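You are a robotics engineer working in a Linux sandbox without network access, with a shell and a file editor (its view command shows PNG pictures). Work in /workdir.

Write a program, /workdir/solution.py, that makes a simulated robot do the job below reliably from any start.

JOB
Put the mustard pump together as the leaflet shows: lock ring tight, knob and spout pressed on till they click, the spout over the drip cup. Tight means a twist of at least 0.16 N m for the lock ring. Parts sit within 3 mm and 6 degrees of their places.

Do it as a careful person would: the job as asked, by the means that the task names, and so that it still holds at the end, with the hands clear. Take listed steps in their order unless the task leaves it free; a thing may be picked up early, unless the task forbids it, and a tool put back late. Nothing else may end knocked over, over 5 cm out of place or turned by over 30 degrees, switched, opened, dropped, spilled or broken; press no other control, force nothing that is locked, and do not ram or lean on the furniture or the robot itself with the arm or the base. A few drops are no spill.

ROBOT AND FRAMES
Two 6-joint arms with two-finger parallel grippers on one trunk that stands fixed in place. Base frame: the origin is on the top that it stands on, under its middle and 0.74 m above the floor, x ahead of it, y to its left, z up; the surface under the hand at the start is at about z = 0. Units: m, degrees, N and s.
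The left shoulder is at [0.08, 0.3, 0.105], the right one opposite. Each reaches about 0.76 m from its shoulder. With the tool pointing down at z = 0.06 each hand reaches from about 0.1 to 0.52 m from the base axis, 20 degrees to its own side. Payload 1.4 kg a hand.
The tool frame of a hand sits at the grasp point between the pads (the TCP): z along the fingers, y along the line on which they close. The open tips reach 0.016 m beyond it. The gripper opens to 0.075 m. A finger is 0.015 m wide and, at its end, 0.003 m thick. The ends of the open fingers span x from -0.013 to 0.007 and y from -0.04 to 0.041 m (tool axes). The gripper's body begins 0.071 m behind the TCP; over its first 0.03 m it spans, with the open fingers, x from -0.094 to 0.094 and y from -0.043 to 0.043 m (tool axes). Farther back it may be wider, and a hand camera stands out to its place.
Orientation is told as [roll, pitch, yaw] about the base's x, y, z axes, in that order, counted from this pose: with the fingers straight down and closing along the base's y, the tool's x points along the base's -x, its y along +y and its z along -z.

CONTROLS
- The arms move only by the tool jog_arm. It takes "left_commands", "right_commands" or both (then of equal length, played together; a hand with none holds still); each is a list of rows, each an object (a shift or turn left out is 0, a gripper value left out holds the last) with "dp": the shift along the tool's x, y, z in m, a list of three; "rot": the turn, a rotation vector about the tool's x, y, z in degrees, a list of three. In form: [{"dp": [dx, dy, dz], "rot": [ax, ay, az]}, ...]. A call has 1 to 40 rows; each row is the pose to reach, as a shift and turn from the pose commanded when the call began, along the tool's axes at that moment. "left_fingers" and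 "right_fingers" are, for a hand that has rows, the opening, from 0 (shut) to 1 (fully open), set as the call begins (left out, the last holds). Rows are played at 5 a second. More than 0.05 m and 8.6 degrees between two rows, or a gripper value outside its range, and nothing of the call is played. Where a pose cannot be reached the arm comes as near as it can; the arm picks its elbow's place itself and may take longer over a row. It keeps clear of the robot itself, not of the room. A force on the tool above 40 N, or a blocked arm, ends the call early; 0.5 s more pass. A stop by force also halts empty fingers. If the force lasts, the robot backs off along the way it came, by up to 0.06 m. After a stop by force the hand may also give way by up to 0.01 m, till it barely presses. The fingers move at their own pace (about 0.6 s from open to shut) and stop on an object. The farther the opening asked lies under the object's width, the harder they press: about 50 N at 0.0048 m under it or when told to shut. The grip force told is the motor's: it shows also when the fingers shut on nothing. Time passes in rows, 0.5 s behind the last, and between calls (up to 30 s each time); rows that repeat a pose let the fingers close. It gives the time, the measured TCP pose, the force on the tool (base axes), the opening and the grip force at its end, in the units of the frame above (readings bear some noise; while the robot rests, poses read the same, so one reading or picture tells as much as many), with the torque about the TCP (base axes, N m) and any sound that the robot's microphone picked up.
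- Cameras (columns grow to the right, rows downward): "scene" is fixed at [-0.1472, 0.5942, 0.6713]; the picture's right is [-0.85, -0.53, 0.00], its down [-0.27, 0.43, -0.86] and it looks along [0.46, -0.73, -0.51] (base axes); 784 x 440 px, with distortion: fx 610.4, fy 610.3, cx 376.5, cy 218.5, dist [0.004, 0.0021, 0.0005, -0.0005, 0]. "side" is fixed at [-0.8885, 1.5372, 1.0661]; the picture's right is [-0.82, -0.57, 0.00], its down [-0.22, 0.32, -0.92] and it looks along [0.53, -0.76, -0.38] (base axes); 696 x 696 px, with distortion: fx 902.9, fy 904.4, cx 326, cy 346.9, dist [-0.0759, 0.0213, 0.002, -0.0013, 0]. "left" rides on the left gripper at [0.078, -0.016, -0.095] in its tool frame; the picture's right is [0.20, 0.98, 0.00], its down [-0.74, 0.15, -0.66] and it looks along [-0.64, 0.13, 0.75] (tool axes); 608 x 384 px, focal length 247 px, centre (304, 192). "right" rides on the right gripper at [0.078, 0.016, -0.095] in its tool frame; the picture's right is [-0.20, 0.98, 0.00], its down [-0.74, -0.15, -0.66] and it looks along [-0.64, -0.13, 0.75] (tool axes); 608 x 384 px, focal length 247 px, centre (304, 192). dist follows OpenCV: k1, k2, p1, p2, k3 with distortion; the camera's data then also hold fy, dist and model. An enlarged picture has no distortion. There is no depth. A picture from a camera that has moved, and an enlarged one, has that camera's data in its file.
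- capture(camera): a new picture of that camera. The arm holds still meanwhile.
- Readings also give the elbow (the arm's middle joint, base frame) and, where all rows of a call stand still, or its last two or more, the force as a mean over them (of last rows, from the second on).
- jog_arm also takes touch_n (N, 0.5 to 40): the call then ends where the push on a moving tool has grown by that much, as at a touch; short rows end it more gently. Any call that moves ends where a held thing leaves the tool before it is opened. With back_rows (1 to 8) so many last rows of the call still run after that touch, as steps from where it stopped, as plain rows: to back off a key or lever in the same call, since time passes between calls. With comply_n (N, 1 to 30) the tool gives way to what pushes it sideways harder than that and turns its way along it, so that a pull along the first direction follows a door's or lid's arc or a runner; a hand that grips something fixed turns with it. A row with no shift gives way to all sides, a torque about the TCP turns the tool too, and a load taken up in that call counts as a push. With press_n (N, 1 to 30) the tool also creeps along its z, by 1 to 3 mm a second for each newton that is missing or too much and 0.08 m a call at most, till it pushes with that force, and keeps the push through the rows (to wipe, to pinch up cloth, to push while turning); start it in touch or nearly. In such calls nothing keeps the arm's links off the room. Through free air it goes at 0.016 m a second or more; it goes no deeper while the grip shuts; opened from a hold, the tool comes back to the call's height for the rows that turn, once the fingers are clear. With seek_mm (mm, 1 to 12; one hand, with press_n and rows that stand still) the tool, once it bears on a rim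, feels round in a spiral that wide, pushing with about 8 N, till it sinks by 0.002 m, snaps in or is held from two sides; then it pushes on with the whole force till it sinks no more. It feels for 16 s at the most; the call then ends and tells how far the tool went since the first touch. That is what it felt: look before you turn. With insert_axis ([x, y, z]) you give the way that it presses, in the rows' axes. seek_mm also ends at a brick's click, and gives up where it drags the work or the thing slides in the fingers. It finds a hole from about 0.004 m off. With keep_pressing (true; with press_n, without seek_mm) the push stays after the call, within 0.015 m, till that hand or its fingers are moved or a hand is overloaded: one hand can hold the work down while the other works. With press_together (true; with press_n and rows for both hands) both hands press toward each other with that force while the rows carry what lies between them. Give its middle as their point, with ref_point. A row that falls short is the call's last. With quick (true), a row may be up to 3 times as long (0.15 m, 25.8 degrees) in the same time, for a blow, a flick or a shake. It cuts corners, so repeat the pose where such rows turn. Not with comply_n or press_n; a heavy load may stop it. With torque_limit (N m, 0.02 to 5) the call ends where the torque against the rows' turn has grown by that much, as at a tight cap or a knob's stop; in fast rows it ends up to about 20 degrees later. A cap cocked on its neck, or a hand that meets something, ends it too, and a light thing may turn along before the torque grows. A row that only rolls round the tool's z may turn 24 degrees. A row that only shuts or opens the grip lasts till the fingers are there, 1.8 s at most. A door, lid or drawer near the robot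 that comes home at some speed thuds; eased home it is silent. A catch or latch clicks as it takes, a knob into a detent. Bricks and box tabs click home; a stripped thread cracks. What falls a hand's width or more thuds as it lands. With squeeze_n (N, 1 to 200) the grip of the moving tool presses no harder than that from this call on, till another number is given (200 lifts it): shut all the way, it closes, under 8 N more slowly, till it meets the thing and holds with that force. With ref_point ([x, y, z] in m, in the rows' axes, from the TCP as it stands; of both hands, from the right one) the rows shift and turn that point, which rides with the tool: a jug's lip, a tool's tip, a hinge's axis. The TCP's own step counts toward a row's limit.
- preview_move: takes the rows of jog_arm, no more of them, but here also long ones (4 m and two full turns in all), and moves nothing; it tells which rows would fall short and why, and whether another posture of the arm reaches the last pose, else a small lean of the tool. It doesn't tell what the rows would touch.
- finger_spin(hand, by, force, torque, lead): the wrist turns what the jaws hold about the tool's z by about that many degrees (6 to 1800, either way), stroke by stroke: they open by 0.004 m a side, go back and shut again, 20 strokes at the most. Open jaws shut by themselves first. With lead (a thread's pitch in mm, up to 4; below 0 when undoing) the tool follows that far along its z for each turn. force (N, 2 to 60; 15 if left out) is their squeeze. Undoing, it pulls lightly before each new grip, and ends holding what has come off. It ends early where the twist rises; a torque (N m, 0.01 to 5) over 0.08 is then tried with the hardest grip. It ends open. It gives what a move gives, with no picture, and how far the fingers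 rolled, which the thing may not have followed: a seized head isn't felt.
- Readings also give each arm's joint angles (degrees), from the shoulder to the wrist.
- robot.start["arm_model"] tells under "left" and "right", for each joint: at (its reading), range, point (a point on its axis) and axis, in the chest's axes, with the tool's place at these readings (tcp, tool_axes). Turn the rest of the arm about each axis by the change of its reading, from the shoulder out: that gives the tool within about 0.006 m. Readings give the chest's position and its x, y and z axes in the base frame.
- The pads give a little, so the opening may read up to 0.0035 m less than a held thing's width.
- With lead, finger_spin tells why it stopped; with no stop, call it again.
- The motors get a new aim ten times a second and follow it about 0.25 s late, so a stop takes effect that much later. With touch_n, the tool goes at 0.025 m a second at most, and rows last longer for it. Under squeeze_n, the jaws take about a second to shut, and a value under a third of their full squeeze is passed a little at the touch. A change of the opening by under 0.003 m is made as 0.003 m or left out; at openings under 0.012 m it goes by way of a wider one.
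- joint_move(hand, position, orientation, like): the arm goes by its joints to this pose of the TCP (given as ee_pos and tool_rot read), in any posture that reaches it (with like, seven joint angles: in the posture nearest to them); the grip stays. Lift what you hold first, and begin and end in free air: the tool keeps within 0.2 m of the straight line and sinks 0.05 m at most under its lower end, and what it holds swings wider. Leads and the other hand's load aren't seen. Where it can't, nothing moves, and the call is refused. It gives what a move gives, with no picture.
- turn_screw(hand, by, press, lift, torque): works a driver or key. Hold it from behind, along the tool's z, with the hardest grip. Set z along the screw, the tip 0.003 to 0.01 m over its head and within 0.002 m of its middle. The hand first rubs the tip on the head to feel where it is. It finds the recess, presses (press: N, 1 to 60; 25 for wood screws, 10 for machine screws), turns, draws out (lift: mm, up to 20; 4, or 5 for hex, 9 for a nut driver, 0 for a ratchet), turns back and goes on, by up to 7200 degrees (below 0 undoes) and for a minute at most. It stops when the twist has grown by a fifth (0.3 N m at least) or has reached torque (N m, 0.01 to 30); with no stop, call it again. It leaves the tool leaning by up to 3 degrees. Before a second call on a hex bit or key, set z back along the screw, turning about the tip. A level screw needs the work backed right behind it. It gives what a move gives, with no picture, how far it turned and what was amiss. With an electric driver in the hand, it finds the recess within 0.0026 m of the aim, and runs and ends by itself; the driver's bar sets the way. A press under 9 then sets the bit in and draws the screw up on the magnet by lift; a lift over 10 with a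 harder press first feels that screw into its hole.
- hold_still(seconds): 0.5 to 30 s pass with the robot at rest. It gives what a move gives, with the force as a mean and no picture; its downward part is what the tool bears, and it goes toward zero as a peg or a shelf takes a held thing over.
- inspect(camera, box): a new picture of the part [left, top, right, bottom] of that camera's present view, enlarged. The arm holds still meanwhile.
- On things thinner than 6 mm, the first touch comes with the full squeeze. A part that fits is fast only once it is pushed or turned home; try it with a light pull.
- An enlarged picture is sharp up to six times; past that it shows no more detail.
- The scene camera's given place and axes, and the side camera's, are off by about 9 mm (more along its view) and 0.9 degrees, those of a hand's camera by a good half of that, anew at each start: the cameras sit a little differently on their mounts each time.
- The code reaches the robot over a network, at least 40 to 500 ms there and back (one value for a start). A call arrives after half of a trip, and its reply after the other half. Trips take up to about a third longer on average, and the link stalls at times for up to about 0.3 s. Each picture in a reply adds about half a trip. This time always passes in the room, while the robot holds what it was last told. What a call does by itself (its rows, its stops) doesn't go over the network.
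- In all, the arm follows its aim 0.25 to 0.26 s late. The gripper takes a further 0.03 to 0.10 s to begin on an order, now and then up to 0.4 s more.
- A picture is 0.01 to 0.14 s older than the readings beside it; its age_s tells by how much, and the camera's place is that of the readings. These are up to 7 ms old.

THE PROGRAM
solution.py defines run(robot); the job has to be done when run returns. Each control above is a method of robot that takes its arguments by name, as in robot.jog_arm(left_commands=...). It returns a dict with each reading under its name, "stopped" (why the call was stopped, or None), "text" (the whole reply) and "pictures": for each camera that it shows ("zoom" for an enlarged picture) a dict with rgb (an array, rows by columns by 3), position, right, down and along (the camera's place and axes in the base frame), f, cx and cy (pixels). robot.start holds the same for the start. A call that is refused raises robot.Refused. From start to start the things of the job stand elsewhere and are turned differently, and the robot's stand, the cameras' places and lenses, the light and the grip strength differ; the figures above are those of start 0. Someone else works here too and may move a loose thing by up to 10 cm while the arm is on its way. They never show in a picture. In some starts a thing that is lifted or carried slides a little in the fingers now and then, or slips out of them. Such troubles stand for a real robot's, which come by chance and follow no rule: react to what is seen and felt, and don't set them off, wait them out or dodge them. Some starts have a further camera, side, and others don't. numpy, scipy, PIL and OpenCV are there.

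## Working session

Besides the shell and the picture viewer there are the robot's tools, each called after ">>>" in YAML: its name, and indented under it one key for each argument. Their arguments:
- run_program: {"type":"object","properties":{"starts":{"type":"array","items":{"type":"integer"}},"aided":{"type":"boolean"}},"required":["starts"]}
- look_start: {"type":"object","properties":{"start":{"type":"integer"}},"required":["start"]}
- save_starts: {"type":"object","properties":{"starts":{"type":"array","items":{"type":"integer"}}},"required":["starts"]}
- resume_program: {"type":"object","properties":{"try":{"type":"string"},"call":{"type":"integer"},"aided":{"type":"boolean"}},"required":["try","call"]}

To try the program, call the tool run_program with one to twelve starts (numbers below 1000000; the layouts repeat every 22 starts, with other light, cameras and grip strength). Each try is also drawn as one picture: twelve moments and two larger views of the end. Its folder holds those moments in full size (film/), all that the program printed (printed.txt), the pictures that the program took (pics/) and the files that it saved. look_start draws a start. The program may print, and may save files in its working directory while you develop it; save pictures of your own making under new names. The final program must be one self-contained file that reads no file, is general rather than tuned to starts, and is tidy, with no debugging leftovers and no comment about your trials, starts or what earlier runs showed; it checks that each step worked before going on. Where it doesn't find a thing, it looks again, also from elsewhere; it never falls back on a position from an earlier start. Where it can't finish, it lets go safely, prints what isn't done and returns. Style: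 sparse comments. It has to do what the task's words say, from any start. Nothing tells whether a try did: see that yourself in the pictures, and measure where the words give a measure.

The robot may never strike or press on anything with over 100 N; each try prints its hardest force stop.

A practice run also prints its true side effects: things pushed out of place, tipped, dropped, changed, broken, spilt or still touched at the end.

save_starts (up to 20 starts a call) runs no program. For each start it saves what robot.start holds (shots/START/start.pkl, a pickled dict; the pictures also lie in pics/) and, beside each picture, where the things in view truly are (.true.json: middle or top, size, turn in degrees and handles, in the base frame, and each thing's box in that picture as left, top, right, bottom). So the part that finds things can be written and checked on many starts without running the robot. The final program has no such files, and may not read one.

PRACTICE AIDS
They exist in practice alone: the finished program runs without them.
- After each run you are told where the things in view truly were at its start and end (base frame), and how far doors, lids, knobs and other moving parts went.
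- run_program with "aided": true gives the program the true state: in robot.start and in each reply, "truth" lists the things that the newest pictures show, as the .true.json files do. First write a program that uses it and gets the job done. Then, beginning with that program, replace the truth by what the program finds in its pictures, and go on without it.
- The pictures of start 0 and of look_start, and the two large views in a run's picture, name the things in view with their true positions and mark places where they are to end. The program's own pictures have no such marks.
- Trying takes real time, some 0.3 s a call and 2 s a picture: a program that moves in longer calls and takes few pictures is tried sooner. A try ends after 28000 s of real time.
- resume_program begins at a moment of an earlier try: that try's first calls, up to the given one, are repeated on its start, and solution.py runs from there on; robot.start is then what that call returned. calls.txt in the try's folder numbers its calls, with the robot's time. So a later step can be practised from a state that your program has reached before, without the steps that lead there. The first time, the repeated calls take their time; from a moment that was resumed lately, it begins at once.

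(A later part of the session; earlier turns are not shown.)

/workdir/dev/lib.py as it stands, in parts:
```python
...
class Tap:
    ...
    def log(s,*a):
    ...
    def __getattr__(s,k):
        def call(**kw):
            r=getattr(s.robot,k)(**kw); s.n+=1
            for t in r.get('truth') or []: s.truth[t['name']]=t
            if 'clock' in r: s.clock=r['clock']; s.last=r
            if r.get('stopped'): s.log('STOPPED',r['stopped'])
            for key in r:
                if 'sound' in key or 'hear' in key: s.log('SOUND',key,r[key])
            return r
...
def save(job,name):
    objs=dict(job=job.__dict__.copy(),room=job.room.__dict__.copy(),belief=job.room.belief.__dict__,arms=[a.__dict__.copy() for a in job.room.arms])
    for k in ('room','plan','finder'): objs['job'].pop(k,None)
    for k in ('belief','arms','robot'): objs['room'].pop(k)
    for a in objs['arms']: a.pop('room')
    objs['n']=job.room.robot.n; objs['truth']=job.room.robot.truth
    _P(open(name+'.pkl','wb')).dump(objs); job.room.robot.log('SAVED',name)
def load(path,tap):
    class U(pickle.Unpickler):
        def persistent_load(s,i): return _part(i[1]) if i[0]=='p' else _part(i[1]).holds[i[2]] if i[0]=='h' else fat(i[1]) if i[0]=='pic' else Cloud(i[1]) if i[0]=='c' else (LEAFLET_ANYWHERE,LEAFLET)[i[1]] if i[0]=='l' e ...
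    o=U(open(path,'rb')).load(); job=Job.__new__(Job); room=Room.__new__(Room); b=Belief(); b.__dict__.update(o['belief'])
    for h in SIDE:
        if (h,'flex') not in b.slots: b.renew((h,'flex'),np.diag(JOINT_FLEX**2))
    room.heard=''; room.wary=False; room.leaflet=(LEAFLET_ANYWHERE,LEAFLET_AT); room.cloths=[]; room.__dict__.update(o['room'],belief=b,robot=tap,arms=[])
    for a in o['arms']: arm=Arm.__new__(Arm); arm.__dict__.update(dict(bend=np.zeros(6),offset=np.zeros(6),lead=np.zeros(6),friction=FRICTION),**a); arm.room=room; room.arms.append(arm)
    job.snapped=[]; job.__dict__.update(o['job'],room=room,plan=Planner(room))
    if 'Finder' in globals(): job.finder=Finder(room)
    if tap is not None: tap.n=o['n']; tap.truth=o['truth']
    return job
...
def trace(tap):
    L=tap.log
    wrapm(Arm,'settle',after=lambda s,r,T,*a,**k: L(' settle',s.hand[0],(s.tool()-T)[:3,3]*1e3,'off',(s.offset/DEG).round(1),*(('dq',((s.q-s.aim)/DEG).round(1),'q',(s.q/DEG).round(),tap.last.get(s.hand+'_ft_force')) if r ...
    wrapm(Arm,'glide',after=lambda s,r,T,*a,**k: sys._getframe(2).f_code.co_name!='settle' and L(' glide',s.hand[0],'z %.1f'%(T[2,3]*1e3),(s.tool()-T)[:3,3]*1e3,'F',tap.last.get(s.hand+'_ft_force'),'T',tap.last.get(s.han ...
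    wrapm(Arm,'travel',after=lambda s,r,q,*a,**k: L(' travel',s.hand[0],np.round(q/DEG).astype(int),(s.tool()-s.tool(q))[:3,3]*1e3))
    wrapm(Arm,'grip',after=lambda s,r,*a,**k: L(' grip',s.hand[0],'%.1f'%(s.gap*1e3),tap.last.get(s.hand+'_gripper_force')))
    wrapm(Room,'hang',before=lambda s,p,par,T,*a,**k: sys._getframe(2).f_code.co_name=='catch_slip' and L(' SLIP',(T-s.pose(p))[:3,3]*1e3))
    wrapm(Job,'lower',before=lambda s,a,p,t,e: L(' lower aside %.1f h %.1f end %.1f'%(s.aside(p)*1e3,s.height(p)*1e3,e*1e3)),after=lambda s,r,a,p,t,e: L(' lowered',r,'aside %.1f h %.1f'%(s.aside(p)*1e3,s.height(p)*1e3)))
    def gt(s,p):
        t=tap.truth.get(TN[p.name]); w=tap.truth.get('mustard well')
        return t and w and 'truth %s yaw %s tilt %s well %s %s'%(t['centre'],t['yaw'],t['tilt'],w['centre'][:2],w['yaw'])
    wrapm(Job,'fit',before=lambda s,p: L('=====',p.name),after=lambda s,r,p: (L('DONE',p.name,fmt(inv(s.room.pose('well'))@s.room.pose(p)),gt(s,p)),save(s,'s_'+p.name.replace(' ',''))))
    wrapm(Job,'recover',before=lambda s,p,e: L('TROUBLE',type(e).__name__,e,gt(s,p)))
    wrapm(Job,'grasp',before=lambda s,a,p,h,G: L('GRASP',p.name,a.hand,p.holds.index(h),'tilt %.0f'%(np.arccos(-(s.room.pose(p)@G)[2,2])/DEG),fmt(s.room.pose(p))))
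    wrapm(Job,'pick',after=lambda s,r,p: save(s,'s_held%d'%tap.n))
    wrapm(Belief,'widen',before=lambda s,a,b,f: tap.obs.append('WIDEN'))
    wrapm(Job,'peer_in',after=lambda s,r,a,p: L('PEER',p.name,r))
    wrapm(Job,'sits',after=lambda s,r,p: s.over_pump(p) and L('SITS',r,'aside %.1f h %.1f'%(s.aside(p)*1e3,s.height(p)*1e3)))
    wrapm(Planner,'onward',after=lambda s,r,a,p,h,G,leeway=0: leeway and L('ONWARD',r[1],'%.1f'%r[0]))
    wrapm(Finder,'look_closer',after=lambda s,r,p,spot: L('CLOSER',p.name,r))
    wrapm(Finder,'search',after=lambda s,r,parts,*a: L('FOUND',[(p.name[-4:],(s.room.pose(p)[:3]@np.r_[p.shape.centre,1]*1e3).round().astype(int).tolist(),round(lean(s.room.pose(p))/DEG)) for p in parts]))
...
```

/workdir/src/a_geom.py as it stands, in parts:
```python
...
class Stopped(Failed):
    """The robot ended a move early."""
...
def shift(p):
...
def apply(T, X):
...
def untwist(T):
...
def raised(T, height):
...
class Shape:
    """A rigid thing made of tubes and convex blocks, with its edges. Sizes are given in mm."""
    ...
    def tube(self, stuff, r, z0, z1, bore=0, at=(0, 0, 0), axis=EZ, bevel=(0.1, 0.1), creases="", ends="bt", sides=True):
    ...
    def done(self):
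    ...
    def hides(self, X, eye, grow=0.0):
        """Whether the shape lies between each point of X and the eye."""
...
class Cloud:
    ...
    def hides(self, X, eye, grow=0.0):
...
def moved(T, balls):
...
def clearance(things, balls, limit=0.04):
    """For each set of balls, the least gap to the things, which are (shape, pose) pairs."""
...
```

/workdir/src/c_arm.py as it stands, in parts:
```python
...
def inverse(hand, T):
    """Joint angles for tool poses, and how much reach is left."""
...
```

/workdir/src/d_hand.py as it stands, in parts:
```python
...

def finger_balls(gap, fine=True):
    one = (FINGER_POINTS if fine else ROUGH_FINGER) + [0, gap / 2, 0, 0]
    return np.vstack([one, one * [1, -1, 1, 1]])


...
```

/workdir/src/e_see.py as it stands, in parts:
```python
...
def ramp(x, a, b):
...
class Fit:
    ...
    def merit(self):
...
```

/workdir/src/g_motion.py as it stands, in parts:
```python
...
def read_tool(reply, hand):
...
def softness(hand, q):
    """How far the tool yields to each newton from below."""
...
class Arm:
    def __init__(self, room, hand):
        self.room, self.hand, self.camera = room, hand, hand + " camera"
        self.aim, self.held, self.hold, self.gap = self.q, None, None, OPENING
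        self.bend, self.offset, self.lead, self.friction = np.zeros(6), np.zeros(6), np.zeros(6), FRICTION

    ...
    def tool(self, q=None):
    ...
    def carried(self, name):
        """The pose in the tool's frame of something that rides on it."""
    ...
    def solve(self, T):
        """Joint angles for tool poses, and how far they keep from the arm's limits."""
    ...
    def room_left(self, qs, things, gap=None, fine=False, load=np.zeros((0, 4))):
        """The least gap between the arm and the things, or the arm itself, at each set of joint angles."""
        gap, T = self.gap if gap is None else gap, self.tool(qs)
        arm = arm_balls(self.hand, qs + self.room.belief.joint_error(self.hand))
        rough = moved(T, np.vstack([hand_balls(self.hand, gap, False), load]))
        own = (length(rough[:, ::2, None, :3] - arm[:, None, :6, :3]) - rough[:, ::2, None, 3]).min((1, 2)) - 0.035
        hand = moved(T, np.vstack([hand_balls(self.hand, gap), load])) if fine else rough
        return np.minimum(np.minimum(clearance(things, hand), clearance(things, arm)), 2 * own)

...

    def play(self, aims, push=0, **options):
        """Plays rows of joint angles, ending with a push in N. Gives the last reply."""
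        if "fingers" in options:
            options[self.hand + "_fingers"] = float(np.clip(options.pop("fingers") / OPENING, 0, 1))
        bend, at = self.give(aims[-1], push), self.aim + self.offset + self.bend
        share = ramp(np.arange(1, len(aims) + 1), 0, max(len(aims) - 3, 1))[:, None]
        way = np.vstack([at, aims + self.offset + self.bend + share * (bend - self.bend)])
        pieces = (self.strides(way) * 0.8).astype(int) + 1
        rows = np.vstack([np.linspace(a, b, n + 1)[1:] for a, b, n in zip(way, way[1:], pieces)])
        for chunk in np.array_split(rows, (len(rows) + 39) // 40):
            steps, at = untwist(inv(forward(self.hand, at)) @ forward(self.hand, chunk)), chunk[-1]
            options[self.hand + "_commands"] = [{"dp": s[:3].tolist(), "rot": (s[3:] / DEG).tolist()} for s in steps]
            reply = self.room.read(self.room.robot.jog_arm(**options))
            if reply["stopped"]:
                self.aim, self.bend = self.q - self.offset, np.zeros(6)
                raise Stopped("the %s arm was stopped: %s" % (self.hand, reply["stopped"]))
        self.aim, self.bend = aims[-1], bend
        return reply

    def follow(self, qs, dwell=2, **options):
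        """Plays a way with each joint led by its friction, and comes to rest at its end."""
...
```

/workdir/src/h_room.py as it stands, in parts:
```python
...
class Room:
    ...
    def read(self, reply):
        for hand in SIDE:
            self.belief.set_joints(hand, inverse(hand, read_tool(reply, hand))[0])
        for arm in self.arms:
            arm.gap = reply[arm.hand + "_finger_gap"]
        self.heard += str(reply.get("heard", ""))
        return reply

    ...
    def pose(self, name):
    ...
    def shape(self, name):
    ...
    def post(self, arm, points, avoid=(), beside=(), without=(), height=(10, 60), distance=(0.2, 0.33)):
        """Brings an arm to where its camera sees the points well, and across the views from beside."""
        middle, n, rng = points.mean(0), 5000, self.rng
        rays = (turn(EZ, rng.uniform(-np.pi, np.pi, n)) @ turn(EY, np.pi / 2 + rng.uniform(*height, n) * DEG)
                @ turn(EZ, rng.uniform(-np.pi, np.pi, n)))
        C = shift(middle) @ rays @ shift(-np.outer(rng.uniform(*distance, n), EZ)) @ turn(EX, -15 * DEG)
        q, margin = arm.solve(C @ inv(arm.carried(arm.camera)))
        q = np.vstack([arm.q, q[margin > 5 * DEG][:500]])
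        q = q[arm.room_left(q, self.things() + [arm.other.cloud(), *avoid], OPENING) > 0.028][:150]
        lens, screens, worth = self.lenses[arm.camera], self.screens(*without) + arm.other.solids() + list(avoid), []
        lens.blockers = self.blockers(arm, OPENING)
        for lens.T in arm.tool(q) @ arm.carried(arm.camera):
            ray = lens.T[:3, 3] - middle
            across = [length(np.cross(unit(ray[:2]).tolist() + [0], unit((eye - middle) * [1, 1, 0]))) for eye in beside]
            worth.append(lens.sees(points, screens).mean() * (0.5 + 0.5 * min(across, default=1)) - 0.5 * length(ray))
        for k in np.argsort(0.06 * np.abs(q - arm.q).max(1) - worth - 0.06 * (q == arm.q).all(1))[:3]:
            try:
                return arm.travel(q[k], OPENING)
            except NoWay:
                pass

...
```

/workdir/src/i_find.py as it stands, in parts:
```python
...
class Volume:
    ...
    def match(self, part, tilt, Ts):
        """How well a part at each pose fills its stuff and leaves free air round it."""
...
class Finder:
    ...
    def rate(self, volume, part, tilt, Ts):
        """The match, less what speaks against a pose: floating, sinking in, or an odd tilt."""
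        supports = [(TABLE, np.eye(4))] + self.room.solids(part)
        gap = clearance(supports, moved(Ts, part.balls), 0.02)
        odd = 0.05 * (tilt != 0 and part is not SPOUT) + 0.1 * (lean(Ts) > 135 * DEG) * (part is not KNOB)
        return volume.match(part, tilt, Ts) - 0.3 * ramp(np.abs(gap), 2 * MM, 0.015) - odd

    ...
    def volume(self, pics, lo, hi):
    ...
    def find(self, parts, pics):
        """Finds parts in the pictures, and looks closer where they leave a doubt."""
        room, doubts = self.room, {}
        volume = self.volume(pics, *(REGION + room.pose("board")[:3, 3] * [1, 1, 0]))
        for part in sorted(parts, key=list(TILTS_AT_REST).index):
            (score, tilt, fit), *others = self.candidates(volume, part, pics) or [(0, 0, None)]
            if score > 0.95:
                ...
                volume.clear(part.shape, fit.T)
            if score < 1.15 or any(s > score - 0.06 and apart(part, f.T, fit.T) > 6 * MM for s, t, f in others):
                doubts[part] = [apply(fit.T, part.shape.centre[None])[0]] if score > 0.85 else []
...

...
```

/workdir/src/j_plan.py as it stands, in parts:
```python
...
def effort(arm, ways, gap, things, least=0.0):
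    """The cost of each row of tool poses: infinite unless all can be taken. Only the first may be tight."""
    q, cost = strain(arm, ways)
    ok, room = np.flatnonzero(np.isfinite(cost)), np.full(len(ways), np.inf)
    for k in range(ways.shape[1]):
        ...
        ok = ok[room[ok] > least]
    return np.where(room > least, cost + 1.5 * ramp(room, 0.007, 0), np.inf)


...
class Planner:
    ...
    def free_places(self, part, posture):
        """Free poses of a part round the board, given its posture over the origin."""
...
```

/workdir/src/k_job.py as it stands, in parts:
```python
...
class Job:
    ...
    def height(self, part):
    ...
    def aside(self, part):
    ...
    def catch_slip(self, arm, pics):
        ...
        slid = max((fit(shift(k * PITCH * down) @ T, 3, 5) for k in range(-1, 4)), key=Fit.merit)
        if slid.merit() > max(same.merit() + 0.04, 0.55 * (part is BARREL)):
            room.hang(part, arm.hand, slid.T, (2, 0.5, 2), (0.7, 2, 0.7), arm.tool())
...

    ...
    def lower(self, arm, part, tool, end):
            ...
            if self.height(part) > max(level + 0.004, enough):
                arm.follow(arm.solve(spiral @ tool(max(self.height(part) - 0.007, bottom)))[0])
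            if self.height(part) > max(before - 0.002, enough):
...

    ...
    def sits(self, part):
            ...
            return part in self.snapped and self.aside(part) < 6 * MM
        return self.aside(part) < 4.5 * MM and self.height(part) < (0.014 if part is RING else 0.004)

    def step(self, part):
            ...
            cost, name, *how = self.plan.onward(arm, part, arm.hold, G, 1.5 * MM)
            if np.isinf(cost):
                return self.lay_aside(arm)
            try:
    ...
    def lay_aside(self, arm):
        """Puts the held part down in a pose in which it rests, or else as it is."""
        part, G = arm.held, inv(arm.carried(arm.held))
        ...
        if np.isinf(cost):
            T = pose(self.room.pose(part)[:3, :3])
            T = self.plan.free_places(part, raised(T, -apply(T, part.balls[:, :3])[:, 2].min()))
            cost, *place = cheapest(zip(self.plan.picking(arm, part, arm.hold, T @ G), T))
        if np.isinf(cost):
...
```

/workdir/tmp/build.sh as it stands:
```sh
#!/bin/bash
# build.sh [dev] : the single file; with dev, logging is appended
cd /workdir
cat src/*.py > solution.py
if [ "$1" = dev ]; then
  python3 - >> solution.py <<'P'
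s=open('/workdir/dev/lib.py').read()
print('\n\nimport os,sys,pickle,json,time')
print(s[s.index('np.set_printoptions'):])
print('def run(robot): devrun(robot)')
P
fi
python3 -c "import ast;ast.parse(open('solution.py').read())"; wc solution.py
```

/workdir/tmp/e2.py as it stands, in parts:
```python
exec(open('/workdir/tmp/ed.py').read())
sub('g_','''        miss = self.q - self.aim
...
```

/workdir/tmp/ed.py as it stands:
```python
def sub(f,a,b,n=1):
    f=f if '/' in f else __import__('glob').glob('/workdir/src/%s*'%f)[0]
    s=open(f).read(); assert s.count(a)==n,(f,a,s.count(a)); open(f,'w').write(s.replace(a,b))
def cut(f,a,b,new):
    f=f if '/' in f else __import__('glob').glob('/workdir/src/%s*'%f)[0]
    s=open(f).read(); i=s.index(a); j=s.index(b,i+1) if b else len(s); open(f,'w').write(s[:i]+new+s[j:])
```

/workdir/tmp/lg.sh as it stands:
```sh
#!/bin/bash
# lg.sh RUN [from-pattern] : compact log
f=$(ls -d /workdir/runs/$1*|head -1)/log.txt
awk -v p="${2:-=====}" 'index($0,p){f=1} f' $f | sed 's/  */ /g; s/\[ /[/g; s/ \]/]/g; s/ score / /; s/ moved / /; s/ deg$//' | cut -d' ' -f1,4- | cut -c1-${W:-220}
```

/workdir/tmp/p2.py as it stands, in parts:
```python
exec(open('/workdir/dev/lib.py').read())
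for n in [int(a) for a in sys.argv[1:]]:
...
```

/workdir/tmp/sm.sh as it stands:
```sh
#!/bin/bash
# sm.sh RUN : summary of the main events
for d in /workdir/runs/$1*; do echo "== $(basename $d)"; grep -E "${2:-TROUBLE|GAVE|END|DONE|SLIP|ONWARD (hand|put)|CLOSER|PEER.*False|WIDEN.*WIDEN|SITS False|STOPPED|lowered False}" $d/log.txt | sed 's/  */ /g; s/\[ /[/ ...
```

```bash
cd /workdir; cat > tmp/e3.py <<'E'
exec(open('/workdir/tmp/ed.py').read())
# anchor
sub('g_','''        self.aim, self.held, self.hold, self.gap = self.q, None, None, OPENING
''','''        self.aim, self.adrift, self.held, self.hold, self.gap = self.q, True, None, None, OPENING
''')
sub('g_','''    def play(self, aims, push=0, **options):
        """Plays rows of joint angles, ending with a push in N. Gives the last reply."""
''','''    def anchor(self):
        """Commands the pose that the arm is in, so that the pose from which rows count is known."""
        robot, last = self.room.robot, self.room.last
        self.aim, self.bend = inverse(self.hand, read_tool(last, self.hand))[0] - self.offset, np.zeros(6)
        with suppress(robot.Refused):
            self.room.read(robot.joint_move(hand=self.hand, position=last[self.hand + "_ee_pos"],
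                                            orientation=last[self.hand + "_tool_rot"], like=last[self.hand + "_joint angles"]))
            self.adrift = False

    def play(self, aims, push=0, **options):
        """Plays rows of joint angles, ending with a push in N. Gives the last reply."""
        if self.adrift:
            self.anchor()
''')
sub('g_','''            if reply["stopped"]:
                self.aim, self.bend = self.q - self.offset, np.zeros(6)
                raise Stopped("the %s arm was stopped: %s" % (self.hand, reply["stopped"]))
''','''            if reply["stopped"] or "out of reach" in reply["text"]:
                self.aim, self.adrift = self.q, True
                raise Stopped("the %s arm was stopped: %s" % (self.hand, reply["stopped"] or "out of reach"))
''')
sub('h_','''        self.heard += str(reply.get("heard", ""))
''','''        self.last, self.heard = reply, self.heard + str(reply.get("heard", ""))
''')
# guard
sub('d_','''

def finger_balls''','''GUARDS = [(Shape().tube("other", 78, 0, 160, ends="").done(), shift([0.06, y, 0])) for y in (0.3, -0.3)]


def finger_balls''')
sub('g_','return np.minimum(np.minimum(clearance(things, hand), clearance(things, arm)), 2 * own)','return np.min([clearance(things, hand), clearance(things, arm), clearance(GUARDS, rough), 2 * own], axis=0)')
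# visibility
sub('j_','''    return np.where(room > least, cost + 1.5 * ramp(room, 0.007, 0), np.inf)
''','''    near = inv(arm.room.pose("well")) @ ways[ok]
    for k in range(3):
        cost[ok] += WELL.hides(near[:, 0, :3, 3], (near[:, k] @ arm.carried(arm.camera))[:, :3, 3])
    return np.where(room > least, cost + 1.5 * ramp(room, 0.007, 0), np.inf)
''')
sub('j_','''    """The cost of each row of tool poses: infinite unless all can be taken. Only the first may be tight."""''','''    """The cost of each row of tool poses: infinite unless all can be taken. Only the first may be tight.

    It costs more where the jar hides the place from the hand's camera."""''')
# finder
sub('i_','''        return volume.match(part, tilt, Ts) - 0.3 * ramp(np.abs(gap), 2 * MM, 0.015) - odd''','''        centre = (inv(self.room.pose("board")) @ Ts)[:, :3] @ np.r_[part.shape.centre, 1]
        overhang = (np.abs(centre[:, :2]) - [0.145, 0.295]).max(1) * (tilt % 180 == 0) * (centre[:, 2] > part.shape.centre[2] + 0.006)
        return volume.match(part, tilt, Ts) - 0.3 * ramp(np.abs(gap), 2 * MM, 0.015) - 0.2 * ramp(overhang, 0, 0.005) - odd''')
sub('i_','floating, sinking in, or an odd tilt','floating, sinking in, standing over the board\'s edge, or an odd tilt')
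sub('i_','if score < 1.15 or any(','if score < 1.15 or len(parts) == 1 or any(')
# slip
sub('k_','''        if slid.merit() > max(same.merit() + 0.04, 0.55 * (part is BARREL)):''','''        move = untwist(inv(T) @ slid.T)
        if slid.merit() > same.merit() + 0.04 and move @ slid.info @ move > 40:''')
sub('/workdir/dev/lib.py',"L(' SLIP',(T-s.pose(p))[:3,3]*1e3))","L(' SLIP',(T-s.pose(p))[:3,3]*1e3,(lambda v:'%.2f/%d %.2f/%d ev %.0f'%(v['same'].score,v['same'].count,v['slid'].score,v['slid'].count,v['move']@v['slid'].info@v['move']))(sys._getframe(2).f_locals)))")
# lay aside
sub('k_','''            T = pose(self.room.pose(part)[:3, :3])
            T = self.plan.free_places(part, raised(T, -apply(T, part.balls[:, :3])[:, 2].min()))
''','''            T = DOWN @ inv(G)
            T = self.plan.free_places(part, raised(T, max(-moved(T, part.balls)[:, 2].min(), 0.02)))
''')
sub('k_','in a pose in which it rests, or else as it is."""','in a pose in which it rests, or else as it hangs from the fingers."""')
sub('k_','''            if np.isinf(cost):
                return self.lay_aside(arm)''','''            if np.isinf(cost) or self.plan.failures[name] > 2:
                return self.lay_aside(arm)''')
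sub('k_','''        return self.aside(part) < 4.5 * MM and self.height(part)''','''        return self.aside(part) < (9 if part in HIDDEN else 4.5) * MM and self.height(part)''')
sub('k_','''arm.follow(arm.solve(spiral @ tool(max(self.height(part) - 0.007, bottom)))[0])''','''lag = np.clip(4 * softness(arm.hand, arm.q), 0.004, 0.008)
                arm.follow(arm.solve(spiral @ tool(max(self.height(part) - lag, bottom)))[0])''')
# post
sub('h_','''        middle, n, rng = points.mean(0), 5000, self.rng
''','''        middle, n, rng = points.mean(0), 10000, self.rng
        far = rng.uniform(*distance, n) * np.repeat([1, 1.5], n // 2)
''')
sub('h_','shift(-np.outer(rng.uniform(*distance, n), EZ))','shift(-np.outer(far, EZ))')
sub('h_','q[margin > 5 * DEG][:500]','q[margin > 5 * DEG][:800]')
sub('/workdir/dev/lib.py',"dict(bend=np.zeros(6),offset","dict(adrift=True,bend=np.zeros(6),offset")
sub('/workdir/dev/lib.py',"    if tap is not None: tap.n=o['n']; tap.truth=o['truth']","    if tap is not None: tap.n=o['n']; tap.truth=o['truth']; room.last=tap.start if 'right_ee_pos' in tap.start else room.last")
sub('/workdir/dev/lib.py',"for k in ('belief','arms','robot'): objs['room'].pop(k)","for k in ('belief','arms','robot'): objs['room'].pop(k)\n    objs['room']['last']={k:v for k,v in job.room.last.items() if k!='pictures'}")
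sub('/workdir/dev/lib.py',"            if r.get('stopped'): s.log('STOPPED',r['stopped'])","            if r.get('stopped'): s.log('STOPPED',r['stopped'][:90])\n            for l in r.get('text','').split('\\n'):\n                if 'out of reach' in l: s.log('REACH',l[50:200])")
sub('/workdir/dev/lib.py',"            r=getattr(s.robot,k)(**kw); s.n+=1","            try: r=getattr(s.robot,k)(**kw); s.n+=1\n            except s.Refused as e: s.log('REFUSED',k,e); raise")
E
python3 tmp/e3.py; cat tmp/all.sh tmp/p2.py; sed -i 's/STOPPED|lowered/STOPPED|REACH|REFUSED|lowered/' tmp/sm.sh
```

```text
python $1 0 1 3 4 5 6 7 8 9 10 > tmp/o1.txt 2>&1 & python $1 11 13 14 15 16 17 18 19 20 21 > tmp/o2.txt 2>&1; wait; cat tmp/o1.txt tmp/o2.txt | sed 's/\b0\././g; s/np.float64//g'
exec(open('/workdir/dev/lib.py').read())
for n in [int(a) for a in sys.argv[1:]]:
    tap=type('T',(),{})(); job=load(f'dev/lay{n}.pkl',tap); room=job.room; out=[]; t0=time.time()
    for part in PARTS:
        t1=time.time(); c,*r=job.plan.first_grip(part)
        if np.isinf(c): out.append('%s NONE'%part.name[-4:].upper())
        else:
            arm,hold,G=r; T=room.pose(part)@G; o=job.plan.onward(arm,part,hold,G)
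            if c>4.5 or o[1]!='place': out.append('%s %s%d t%.0f %.1f %s %.1f (%.0fs)'%(part.name[-4:],arm.hand[0],part.holds.index(hold),np.arccos(-T[2,2])/DEG,c,o[1],o[0],time.time()-t1))
        room.hang(part,'well',room.pose('well')@part.seat,1,1); job.seated.append(part)
    print(n,'%.0fs'%(time.time()-t0),' | '.join(out),flush=True)
```

```bash
cd /workdir; sed -i "s/tap=type('T',(),{})()/tap=type('T',(),{'start':{'right_ee_pos':0}})()/" tmp/p2.py; time sh tmp/all.sh tmp/p2.py
```

```text
0 23s rrel l2 t18 7.2 hand_over 4.8 (6s) | pout r2 t4 13.0 hand_over 11.5 (5s)
1 15s lid r0 t30 5.3 place 3.6 (2s) | nger r0 t60 6.6 place 3.6 (1s) | pout r4 t1 9.1 hand_over 7.8 (3s)
3 19s lid l0 t22 5.2 put_down 5.2 (3s)
4 28s lid r0 t30 5.8 place 3.8 (3s) | knob r1 t30 9.1 hand_over 7.9 (5s) | pout r3 t30 10.9 hand_over 9.8 (4s)
5 17s pout r5 t32 9.8 hand_over 8.5 (3s)
6 18s pout r4 t2 10.1 hand_over 7.6 (3s)
7 20s pout r4 t9 9.0 hand_over 7.5 (3s)
8 21s pout r4 t4 9.7 hand_over 8.1 (4s)
9 21s lid r0 t22 5.3 place 3.6 (2s) | pout r4 t14 9.8 hand_over 8.0 (3s)
10 26s rrel l2 t3 6.6 hand_over 4.6 (7s) | nger r1 t9 6.9 hand_over 6.1 (4s) | pout r4 t33 10.5 hand_over 7.8 (3s)
11 20s pout r4 t25 10.8 hand_over 8.4 (4s)
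13 22s pout r5 t26 9.6 hand_over 8.7 (4s)
14 23s rrel r0 t35 7.1 place 4.0 (7s)
15 22s lid r0 t30 5.1 place 2.7 (2s) | knob r1 t16 8.6 hand_over 7.6 (5s)
16 19s pout r1 t31 7.3 place 3.8 (4s)
17 16s lid l0 t35 5.3 put_down 5.3 (2s) | pout r5 t29 10.1 hand_over 8.3 (3s)
18 20s ring r0 t23 4.8 place 3.9 (1s) | pout r4 t2 8.9 hand_over 8.1 (4s)
19 22s pout l5 t32 8.3 hand_over 5.3 (3s)
20 23s lid l0 t7 5.8 put_down 5.7 (2s) | pout r1 t23 5.9 place 3.5 (2s)
21 21s rrel r0 t30 5.8 place 2.6 (3s) | pout r5 t19 12.7 hand_over 10.9 (3s)
real	3m30.102s
user	5m56.748s
sys	0m50.991s
```

```bash
cd /workdir; tmp/build.sh dev
```

```text
  2380  15355 125545 solution.py
```

>>> run_program:
  starts: [11,6,8,9,13,14]
  aided: true

```text
start 11: the program ran to its end; ended at 308 s after 132 calls; force stops 0; side effects: none; picture: runs/042_start11/film.png
truly, at the start (base frame, m): drip cup middle [0.369, -0.346, 0.028], turned -22.0 degrees; pump lid middle [0.458, 0.055, 0.029], turned -99.0 degrees; pump barrel middle [0.297, -0.036, 0.076], turned -107.0 degrees; valve ball middle [0.29, -0.32, 0.03], turned 90.0 degrees; pump spring middle [0.39, -0.08, 0.057], turned -90.0 degrees; pump plunger middle [0.503, -0.055, 0.052], turned -145.0 degrees; lock ring middle [0.217, -0.352, 0.021], turned -81.0 degrees; pump knob middle [0.503, -0.364, 0.028], turned -71.0 degrees; pump spout middle [0.528, -0.179, 0.016], turned 11.0 degrees; red napkin middle [0.481, 0.276, 0.018], its own corners [[0.499, 0.269, 0.008], [0.533, 0.195, 0.01], [0.459, 0.161, 0.001], [0.379, 0.378, 0.001]], 33% lying open; blue peg tin middle [0.27, 0.34, 0.015], turned -90.0 degrees; clothes peg middle [0.26, 0.245, 0.006], turned -90.0 degrees; mustard well middle [0.34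, -0.206, 0.077], turned -90.0 degrees; blue drying board middle [0.375, -0.205, 0.019], turned -90.0 degrees; green fry carton middle [0.37, 0.54, 0.012], turned -90.0 degrees; yellow t-shirt middle [0.341, -0.682, 0.032], its own corners (two of the hem, then the upper outer ends) [[0.345, -0.761, 0.001], [0.337, -0.689, 0.001], [0.439, -0.633, 0.001], [0.264, -0.737, 0.001]], the middle of its top edge [0.363, -0.598, 0.005], 21% lying open
truly, at the end (base frame, m): drip cup middle [0.369, -0.346, 0.028], turned -22.0 degrees; pump lid middle [0.458, 0.055, 0.029], turned -99.0 degrees; pump barrel middle [0.297, -0.036, 0.076], turned -107.0 degrees; valve ball middle [0.29, -0.32, 0.03], turned 90.0 degrees; pump spring middle [0.39, -0.08, 0.057], turned -90.0 degrees; pump plunger middle [0.503, -0.055, 0.052], turned -145.0 degrees; lock ring middle [0.217, -0.352, 0.021], turned -81.0 degrees; pump knob middle [0.503, -0.364, 0.028], turned -71.0 degrees; pump spout middle [0.528, -0.179, 0.016], turned 11.0 degrees; green fry carton middle [0.37, 0.54, 0.012], turned -90.0 degrees; yellow t-shirt middle [0.341, -0.682, 0.032], its own corners (two of the hem, then the upper outer ends) [[0.345, -0.761, 0.001], [0.337, -0.689, 0.001], [0.439, -0.633, 0.001], [0.264, -0.737, 0.001]], the middle of its top edge [0.363, -0.598, 0.005], 21% lying open; pizza box lid flap middle [0.285, 0.625, 0.002], turned to 0.0 degrees (shut 90.0, open 0.0); red fry carton middle [0.21, 0.54, 0.012], turned -90.0 degrees; blue peg tin middle [0.27, 0.34, 0.015], turned -90.0 degrees; red napkin middle [0.481, 0.276, 0.018], its own corners [[0.499, 0.269, 0.008], [0.533, 0.195, 0.01], [0.459, 0.161, 0.001], [0.379, 0.378, 0.001]], 33% lying open; box leaflet middle [0.619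, 0.89, 0.133], turned -90.0 degrees
truly, parts that move: pizza box lid flap turns from 90 (shut) to 0 (open) degrees: 0 at the start, 0 to 0 on the way, 0 at the end; pizza box left lid wing turns from 90 (shut) to 0 (open) degrees: 0 at the start, 0 to 0 on the way, 0 at the end; pizza box lid turns from 90 (shut) to 0 (open) degrees: 0 at the start, 0 to 0 on the way, 0 at the end; pizza box right lid wing turns from 90 (shut) to 0 (open) degrees: 0 at the start, 0 to 0 on the way, 0 at the end
Gave up: not found: lock ring
left ['drip cup', 'lid', 'barrel', 'ball', 'spring', 'plunger', 'lock ring', 'knob', 'spout']

start 6: the program ran to its end; ended at 1174 s after 560 calls; force stops 0; side effects: none; picture: runs/042_start6/film.png
truly, at the start (base frame, m): drip cup middle [0.461, -0.355, 0.028], turned -54.0 degrees; pump lid middle [0.483, 0.078, 0.029], turned 177.0 degrees; pump barrel middle [0.192, -0.028, 0.064], turned -69.0 degrees; valve ball middle [0.29, -0.27, 0.03], turned 90.0 degrees; pump spring middle [0.39, -0.03, 0.057], turned -90.0 degrees; pump plunger middle [0.561, -0.026, 0.034], turned -49.0 degrees; lock ring middle [0.268, -0.441, 0.024], turned -177.0 degrees; pump knob middle [0.523, -0.278, 0.028], turned 2.0 degrees; pump spout middle [0.491, -0.442, 0.019], turned -56.0 degrees; red napkin middle [0.481, 0.326, 0.018], its own corners [[0.499, 0.319, 0.008], [0.533, 0.245, 0.01], [0.459, 0.211, 0.001], [0.379, 0.428, 0.001]], 33% lying open; mustard well middle [0.34, -0.155, 0.077], turned -90.0 degrees; clothes peg middle [0.26, 0.295, 0.006], turned -90.0 degrees; blue drying board middle [0.375, -0.155, 0.019], turned -90.0 degrees; blue peg tin middle [0.27, 0.39, 0.015], turned -90.0 degrees;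 pump leaflet middle [0.661, -0.159, 0.133], turned -89.0 degrees; green fry carton middle [0.37, 0.59, 0.012], turned -90.0 degrees
truly, at the end (base frame, m): drip cup middle [0.27, -0.154, 0.04], turned 157.0 degrees; pump lid middle [0.375, -0.155, 0.151], turned -90.0 degrees; pump barrel middle [0.392, -0.156, 0.112], turned -123.0 degrees; valve ball middle [0.392, -0.156, 0.061], turned 152.0 degrees; pump spring middle [0.392, -0.156, 0.104], turned -81.0 degrees; pump plunger middle [0.393, -0.156, 0.189], turned -25.0 degrees; lock ring middle [0.393, -0.155, 0.169], turned -142.0 degrees; pump knob middle [0.393, -0.156, 0.232], turned 9.0 degrees; pump spout middle [0.303, -0.155, 0.19], turned -91.0 degrees; yellow t-shirt middle [0.341, -0.632, 0.032], its own corners (two of the hem, then the upper outer ends) [[0.345, -0.711, 0.001], [0.337, -0.639, 0.001], [0.439, -0.583, 0.001], [0.264, -0.687, 0.001]], the middle of its top edge [0.363, -0.548, 0.005], 21% lying open; blue peg tin middle [0.27, 0.39, 0.015], turned -90.0 degrees; red napkin middle [0.481, 0.326, 0.018], its own corners [[0.499, 0.319, 0.008], [0.533, 0.245, 0.01], [0.459, 0.211, 0.001], [0.379, 0.428, 0.001]], 33% lying open; clothes peg middle [0.26, 0.295, 0.006], turned -90.0 degrees
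truly, parts that move: pizza box left back ear turns from 90 (shut) to 0 (open) degrees: 0 at the start, 0 to 0 on the way, 0 at the end; pizza box lid flap turns from 90 (shut) to 0 (open) degrees: 0 at the start, 0 to 0 on the way, 0 at the end; pizza box left lid wing turns from 90 (shut) to 0 (open) degrees: 0 at the start, 0 to 0 on the way, 0 at the end; pizza box lid turns from 90 (shut) to 0 (open) degrees: 0 at the start, 0 to 0 on the way, 0 at the end; pizza box right lid wing turns from 90 (shut) to 0 (open) degrees: 0 at the start, 0 to 0 on the way, 0 at the end
left []

start 8: the program ran to its end; ended at 974 s after 460 calls; force stops 0; side effects: none; picture: runs/042_start8/film.png
truly, at the start (base frame, m): drip cup middle [0.5, -0.253, 0.028], turned 50.0 degrees; pump lid middle [0.474, 0.06, 0.029], turned 174.0 degrees; pump barrel middle [0.244, -0.065, 0.076], turned -144.0 degrees; valve ball middle [0.29, -0.32, 0.03], turned 90.0 degrees; pump spring middle [0.39, -0.08, 0.057], turned -90.0 degrees; pump plunger middle [0.506, -0.386, 0.052], turned 144.0 degrees; lock ring middle [0.24, -0.385, 0.024], turned 164.0 degrees; pump knob middle [0.467, -0.467, 0.028], turned -142.0 degrees; pump spout middle [0.361, -0.442, 0.021], turned -105.0 degrees; red napkin middle [0.481, 0.276, 0.018], its own corners [[0.499, 0.269, 0.008], [0.533, 0.195, 0.01], [0.459, 0.161, 0.001], [0.379, 0.378, 0.001]], 33% lying open; blue peg tin middle [0.27, 0.34, 0.015], turned -90.0 degrees; clothes peg middle [0.26, 0.245, 0.006], turned -90.0 degrees; mustard well middle [0.34, -0.207, 0.077], turned -89.0 degrees; blue drying board middle [0.375, -0.205, 0.019], turned -90.0 degrees; green fry carton middle [0.37, 0.54, 0.012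], turned -90.0 degrees; yellow t-shirt middle [0.341, -0.682, 0.032], its own corners (two of the hem, then the upper outer ends) [[0.345, -0.761, 0.001], [0.337, -0.689, 0.001], [0.439, -0.633, 0.001], [0.264, -0.737, 0.001]], the middle of its top edge [0.363, -0.598, 0.005], 21% lying open
truly, at the end (base frame, m): drip cup middle [0.271, -0.207, 0.04], turned -23.0 degrees; pump lid middle [0.376, -0.206, 0.151], turned -89.0 degrees; pump barrel middle [0.394, -0.206, 0.112], turned 178.0 degrees; valve ball middle [0.394, -0.206, 0.061], turned -178.0 degrees; pump spring middle [0.394, -0.206, 0.104], turned -87.0 degrees; pump plunger middle [0.395, -0.206, 0.189], turned 163.0 degrees; lock ring middle [0.394, -0.206, 0.169], turned -164.0 degrees; pump knob middle [0.394, -0.206, 0.233], turned -101.0 degrees; pump spout middle [0.303, -0.208, 0.19], turned -89.0 degrees; green fry carton middle [0.37, 0.54, 0.012], turned -90.0 degrees; yellow t-shirt middle [0.341, -0.682, 0.032], its own corners (two of the hem, then the upper outer ends) [[0.345, -0.761, 0.001], [0.337, -0.689, 0.001], [0.439, -0.633, 0.001], [0.264, -0.737, 0.001]], the middle of its top edge [0.363, -0.598, 0.005], 21% lying open; pizza box lid flap middle [0.285, 0.625, 0.002], turned to 0.0 degrees (shut 90.0, open 0.0); red fry carton middle [0.21, 0.54, 0.012], turned -90.0 degrees; blue peg tin middle [0.27, 0.34, 0.015], turned -90.0 degrees; red napkin middle [0.481, 0.276, 0.018], its own corners [[0.499, 0.269, 0.008], [0.533, 0.195, 0.01], [0.459, 0.161, 0.001], [0.379, 0.378, 0.001]], 33% lying open; mustard well middle [0.34, -0.207, 0.077], turned -89.0 degrees
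truly, parts that move: pizza box lid flap turns from 90 (shut) to 0 (open) degrees: 0 at the start, 0 to 0 on the way, 0 at the end; pizza box left lid wing turns from 90 (shut) to 0 (open) degrees: 0 at the start, 0 to 0 on the way, 0 at the end; pizza box lid turns from 90 (shut) to 0 (open) degrees: 0 at the start, 0 to 0 on the way, 0 at the end; pizza box right lid wing turns from 90 (shut) to 0 (open) degrees: 0 at the start, 0 to 0 on the way, 0 at the end; pizza box left back ear turns from 90 (shut) to 0 (open) degrees: 0 at the start, 0 to 0 on the way, 0 at the end
left []

start 9: the program ran to its end; ended at 1141 s after 527 calls; force stops 0; side effects: none; picture: runs/042_start9/film.png
truly, at the start (base frame, m): drip cup middle [0.472, -0.321, 0.028], turned 80.0 degrees; pump lid middle [0.343, 0.032, 0.029], turned 89.0 degrees; pump barrel middle [0.288, -0.095, 0.076], turned -46.0 degrees; valve ball middle [0.24, -0.32, 0.03], turned 90.0 degrees; pump spring middle [0.34, -0.08, 0.057], turned -90.0 degrees; pump plunger middle [0.449, -0.259, 0.052], turned -85.0 degrees; lock ring middle [0.25, -0.53, 0.018], turned 111.0 degrees; pump knob middle [0.279, -0.438, 0.028], turned -59.0 degrees; pump spout middle [0.434, -0.511, 0.016], turned -81.0 degrees; red napkin middle [0.431, 0.276, 0.018], its own corners [[0.449, 0.269, 0.008], [0.483, 0.195, 0.01], [0.409, 0.161, 0.001], [0.329, 0.378, 0.001]], 33% lying open; mustard well middle [0.29, -0.205, 0.077], turned -90.0 degrees; blue drying board middle [0.325, -0.205, 0.019], turned -90.0 degrees; blue peg tin middle [0.22, 0.34, 0.015], turned -90.0 degrees; clothes peg middle [0.21, 0.245, 0.006], turned -90.0 degrees; pump leaflet middle [0.615, -0.197, 0.133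], turned -90.0 degrees; green fry carton middle [0.32, 0.54, 0.012], turned -90.0 degrees
truly, at the end (base frame, m): drip cup middle [0.221, -0.205, 0.04], turned -42.0 degrees; pump lid middle [0.325, -0.206, 0.151], turned -90.0 degrees; pump barrel middle [0.343, -0.206, 0.112], turned -70.0 degrees; valve ball middle [0.343, -0.206, 0.061], turned 35.0 degrees; pump spring middle [0.343, -0.205, 0.104], turned -84.0 degrees; pump plunger middle [0.343, -0.206, 0.189], turned -151.0 degrees; lock ring middle [0.343, -0.206, 0.169], turned 166.0 degrees; pump knob middle [0.343, -0.206, 0.233], turned -82.0 degrees; pump spout middle [0.253, -0.206, 0.19], turned -90.0 degrees; yellow t-shirt middle [0.291, -0.682, 0.032], its own corners (two of the hem, then the upper outer ends) [[0.295, -0.761, 0.001], [0.287, -0.689, 0.001], [0.389, -0.633, 0.001], [0.214, -0.737, 0.001]], the middle of its top edge [0.313, -0.598, 0.005], 21% lying open; green fry carton middle [0.32, 0.54, 0.012], turned -90.0 degrees; blue peg tin middle [0.22, 0.34, 0.015], turned -90.0 degrees; red napkin middle [0.431, 0.276, 0.018], its own corners [[0.449, 0.269, 0.008], [0.483, 0.195, 0.01], [0.409, 0.161, 0.001], [0.329, 0.378, 0.001]], 33% lying open; mustard well middle [0.29, -0.205, 0.077], turned -90.0 degrees
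truly, parts that move: pizza box left lid wing turns from 90 (shut) to 0 (open) degrees: 0 at the start, 0 to 0 on the way, 0 at the end; pizza box lid flap turns from 90 (shut) to 0 (open) degrees: 0 at the start, 0 to 0 on the way, 0 at the end; pizza box lid turns from 90 (shut) to 0 (open) degrees: 0 at the start, 0 to 0 on the way, 0 at the end; pizza box left back ear turns from 90 (shut) to 0 (open) degrees: 0 at the start, 0 to 0 on the way, 0 at the end
left []

start 13: the program ran to its end; ended at 1185 s after 550 calls; force stops 0; side effects: none; picture: runs/042_start13/film.png
truly, at the start (base frame, m): drip cup middle [0.446, -0.484, 0.028], turned -54.0 degrees; pump lid middle [0.383, 0.036, 0.029], turned -2.0 degrees; pump barrel middle [0.242, -0.005, 0.076], turned -34.0 degrees; valve ball middle [0.29, -0.32, 0.03], turned 90.0 degrees; pump spring middle [0.39, -0.08, 0.057], turned -90.0 degrees; pump plunger middle [0.371, -0.395, 0.052], turned 107.0 degrees; lock ring middle [0.204, -0.377, 0.018], turned -34.0 degrees; pump knob middle [0.44, -0.399, 0.028], turned -118.0 degrees; pump spout middle [0.523, -0.448, 0.02], turned 0.0 degrees; red napkin middle [0.481, 0.276, 0.018], its own corners [[0.499, 0.269, 0.008], [0.533, 0.195, 0.01], [0.459, 0.161, 0.001], [0.379, 0.378, 0.001]], 33% lying open; blue peg tin middle [0.27, 0.34, 0.015], turned -90.0 degrees; clothes peg middle [0.26, 0.245, 0.006], turned -90.0 degrees; yellow t-shirt middle [0.341, -0.682, 0.032], its own corners (two of the hem, then the upper outer ends) [[0.345, -0.761, 0.001], [0.337, -0.689, 0.001], [0.439, -0.633, 0.001], [0.264, -0.737, 0.001]], the middle of its top edge [0.363, -0.598, 0.005], 21% lying open; green fry carton middle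 [0.37, 0.54, 0.012], turned -90.0 degrees; red fry carton middle [0.21, 0.54, 0.012], turned -90.0 degrees; pizza box lid flap middle [0.285, 0.625, 0.002], turned to 0.0 degrees (shut 90.0, open 0.0)
truly, at the end (base frame, m): drip cup middle [0.273, -0.207, 0.04], turned -117.0 degrees; pump lid middle [0.378, -0.206, 0.151], turned -89.0 degrees; pump barrel middle [0.396, -0.206, 0.112], turned -83.0 degrees; valve ball middle [0.396, -0.206, 0.061], turned -46.0 degrees; pump spring middle [0.395, -0.206, 0.104], turned -98.0 degrees; pump plunger middle [0.396, -0.206, 0.189], turned 138.0 degrees; lock ring middle [0.162, -0.338, 0.012], turned -12.0 degrees; pump knob middle [0.441, -0.399, 0.028], turned -118.0 degrees; pump spout middle [0.523, -0.448, 0.02], turned 0.0 degrees; green fry carton middle [0.37, 0.54, 0.012], turned -90.0 degrees; yellow t-shirt middle [0.341, -0.682, 0.032], its own corners (two of the hem, then the upper outer ends) [[0.345, -0.761, 0.001], [0.337, -0.689, 0.001], [0.439, -0.633, 0.001], [0.264, -0.737, 0.001]], the middle of its top edge [0.363, -0.598, 0.005], 21% lying open; pizza box lid flap middle [0.285, 0.625, 0.002], turned to 0.0 degrees (shut 90.0, open 0.0); red fry carton middle [0.21, 0.54, 0.012], turned -90.0 degrees; pizza box lid middle [0.285, 0.738, 0.002], turned to 0.0 degrees (shut 90.0, open 0.0); pizza box right lid wing middle [0.177, 0.735, 0.002], turned to 0.0 degrees (shut 90.0, open 0.0); blue peg tin middle [0.27, 0.34, 0.015], turned -90.0 degrees
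truly, parts that move: pizza box lid flap turns from 90 (shut) to 0 (open) degrees: 0 at the start, 0 to 0 on the way, 0 at the end; pizza box lid turns from 90 (shut) to 0 (open) degrees: 0 at the start, 0 to 0 on the way, 0 at the end; pizza box right lid wing turns from 90 (shut) to 0 (open) degrees: 0 at the start, 0 to 0 on the way, 0 at the end; pizza box left lid wing turns from 90 (shut) to 0 (open) degrees: 0 at the start, 0 to 0 on the way, 0 at the end
Gave up: not found: lock ring
left ['lock ring', 'knob', 'spout']

start 14: the program ran to its end; ended at 1060 s after 508 calls; force stops 0; side effects: none; picture: runs/042_start14/film.png
truly, at the start (base frame, m): drip cup middle [0.497, -0.378, 0.028], turned -5.0 degrees; pump lid middle [0.452, 0.085, 0.029], turned 9.0 degrees; pump barrel middle [0.147, -0.034, 0.018], turned -52.0 degrees; valve ball middle [0.29, -0.27, 0.03], turned 90.0 degrees; pump spring middle [0.39, -0.03, 0.057], turned -90.0 degrees; pump plunger middle [0.429, -0.05, 0.052], turned 38.0 degrees; lock ring middle [0.298, -0.477, 0.018], turned -34.0 degrees; pump knob middle [0.408, -0.394, 0.028], turned -115.0 degrees; pump spout middle [0.388, -0.325, 0.051], turned -90.0 degrees; red napkin middle [0.481, 0.326, 0.018], its own corners [[0.499, 0.319, 0.008], [0.533, 0.245, 0.01], [0.459, 0.211, 0.001], [0.379, 0.428, 0.001]], 33% lying open; mustard well middle [0.34, -0.155, 0.077], turned -90.0 degrees; clothes peg middle [0.26, 0.295, 0.006], turned -90.0 degrees; blue drying board middle [0.375, -0.155, 0.019], turned -90.0 degrees; blue peg tin middle [0.27, 0.39, 0.015], turned -90.0 degrees; pump leaflet middle [0.648, -0.157, 0.133], turned -90.0 degrees; green fry carton middle [0.37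, 0.59, 0.012], turned -90.0 degrees
truly, at the end (base frame, m): drip cup middle [0.271, -0.155, 0.04], turned 34.0 degrees; pump lid middle [0.375, -0.155, 0.151], turned -91.0 degrees; pump barrel middle [0.393, -0.155, 0.112], turned -72.0 degrees; valve ball middle [0.393, -0.155, 0.061], turned 116.0 degrees; pump spring middle [0.393, -0.155, 0.104], turned -88.0 degrees; pump plunger middle [0.393, -0.155, 0.189], turned 77.0 degrees; lock ring middle [0.393, -0.155, 0.169], turned 21.0 degrees; pump knob middle [0.393, -0.155, 0.232], turned -105.0 degrees; pump spout middle [0.303, -0.154, 0.19], turned -90.0 degrees; green fry carton middle [0.37, 0.59, 0.012], turned -90.0 degrees; yellow t-shirt middle [0.341, -0.632, 0.032], its own corners (two of the hem, then the upper outer ends) [[0.345, -0.711, 0.001], [0.337, -0.639, 0.001], [0.439, -0.583, 0.001], [0.264, -0.687, 0.001]], the middle of its top edge [0.363, -0.548, 0.005], 21% lying open; pizza box lid flap middle [0.285, 0.675, 0.002], turned to 0.0 degrees (shut 90.0, open 0.0); red fry carton middle [0.21, 0.59, 0.012], turned -90.0 degrees; pizza box left lid wing middle [0.393, 0.785, 0.002], turned to 0.0 degrees (shut 90.0, open 0.0); blue peg tin middle [0.27, 0.39, 0.015], turned -90.0 degrees; pizza box lid middle [0.285, 0.788, 0.002], turned to 0.0 degrees (shut 90.0, open 0.0)
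truly, parts that move: pizza box lid flap turns from 90 (shut) to 0 (open) degrees: 0 at the start, 0 to 0 on the way, 0 at the end; pizza box left lid wing turns from 90 (shut) to 0 (open) degrees: 0 at the start, 0 to 0 on the way, 0 at the end; pizza box lid turns from 90 (shut) to 0 (open) degrees: 0 at the start, 0 to 0 on the way, 0 at the end
left []
```

```bash
cd /workdir; cat > tmp/ev.sh <<'E'
#!/bin/bash
W=${W:-130} /workdir/tmp/sm.sh $1 'TROUBLE|GAVE|SLIP|ONWARD (hand|put)|CLOSER.*False|PEER.*False|SITS False|STOPPED.*(block|force|left the)|REACH|REFUSED|lowered False' | sed 's/ truth.*//' | awk '{k=$0; sub(/^#[0-9]+ /,"",k); if(k==p){c++} else {if(c)print "   x"c+1; c=0; print} p=k}'
E
chmod +x tmp/ev.sh; tmp/ev.sh 042; W=200 tmp/lg.sh 042_start13 "===== lock" | grep -E "GRASP|TROUBLE|FOUND|ring" | sed 's/ well \[.*//' | head -12
```

```text
== 042_start11
#34 CLOSER lock ring False
   x4
#73 CLOSER spout False
#101 CLOSER lock ring False
   x5
#128 GAVE UP not found: lock ring
#132 t308 c54
== 042_start13
#67 lowered False aside 1.3 h 5.2
#67 TROUBLE Failed the drip cup does not go in
#88 lowered False aside 1.6 h 5.7
#88 TROUBLE Failed the drip cup does not go in
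#91 ONWARD put_down 4.7
#132 lowered False aside .7 h 5.7
#132 TROUBLE Failed the drip cup does not go in
#148 lowered False aside .6 h 6.0
#148 TROUBLE Failed the drip cup does not go in
#151 ONWARD put_down 4.4
#183 lowered False aside .6 h 7.2
#183 TROUBLE Failed the drip cup does not go in
#198 lowered False aside 1.8 h 5.6
#198 TROUBLE Failed the drip cup does not go in
#201 ONWARD put_down 4.5
#263 TROUBLE Failed the hand does not get to the lid
#445 TROUBLE Failed the lock ring is not where it was
#462 CLOSER lock ring False
   x8
#545 GAVE UP not found: lock ring
#550 t1185 c125
== 042_start14
#49 SLIP [-1.11 .48 -16.74] .30/145 .73/145 ev 886
#127 TROUBLE Failed the barrel is not where it was
#508 t1060 c105
== 042_start6
#73 lowered False aside 1.7 h 4.6
#73 TROUBLE Failed the drip cup does not go in
#89 lowered False aside 2.4 h 5.5
#89 TROUBLE Failed the drip cup does not go in
#92 ONWARD put_down 4.7
#504 ONWARD hand_over 8.7
#527 SLIP [.42 -1.99 .66] .54/174 .70/173 ev 105
#560 t1174 c89
== 042_start8
#191 SLIP [2.22 1.08 -5.88] .81/416 .88/430 ev 680
#407 ONWARD hand_over 8.2
#460 t974 c83
== 042_start9
#40 CLOSER spout False
#383 TROUBLE NoWay no free way for the right arm
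   x2
#455 ONWARD hand_over 8.6
#510 STOPPED stopped in row 4 (left hand): the arm was blocked; the commanded pose is now the measured 
#512 STOPPED stopped in row 7 (left hand): the arm was blocked; the commanded pose is now the measured 
   x2
#527 t1141 c92
#442 ===== lock ring
#442 GRASP lock ring right 0 tilt 26 [205.2 -378.6 6.6] yaw 61.8 lean 12.1
#445 obs r:well 0.64/113 2.9 | r:board 0.94/66 0.9 | r:well 0.64/119 0.2 | r: ring 0.17!/107 8.5
#445 TROUBLE Failed the lock ring is not where it was truth [0.162, -0.338, 0.012] yaw -12.0 tilt 0
#449 obs r: ring 0.11!/106 8.4
#462 CLOSER lock ring False
#471 CLOSER lock ring False
#480 CLOSER lock ring False
#498 CLOSER lock ring False
#507 CLOSER lock ring False
#527 CLOSER lock ring False
#536 CLOSER lock ring False
```

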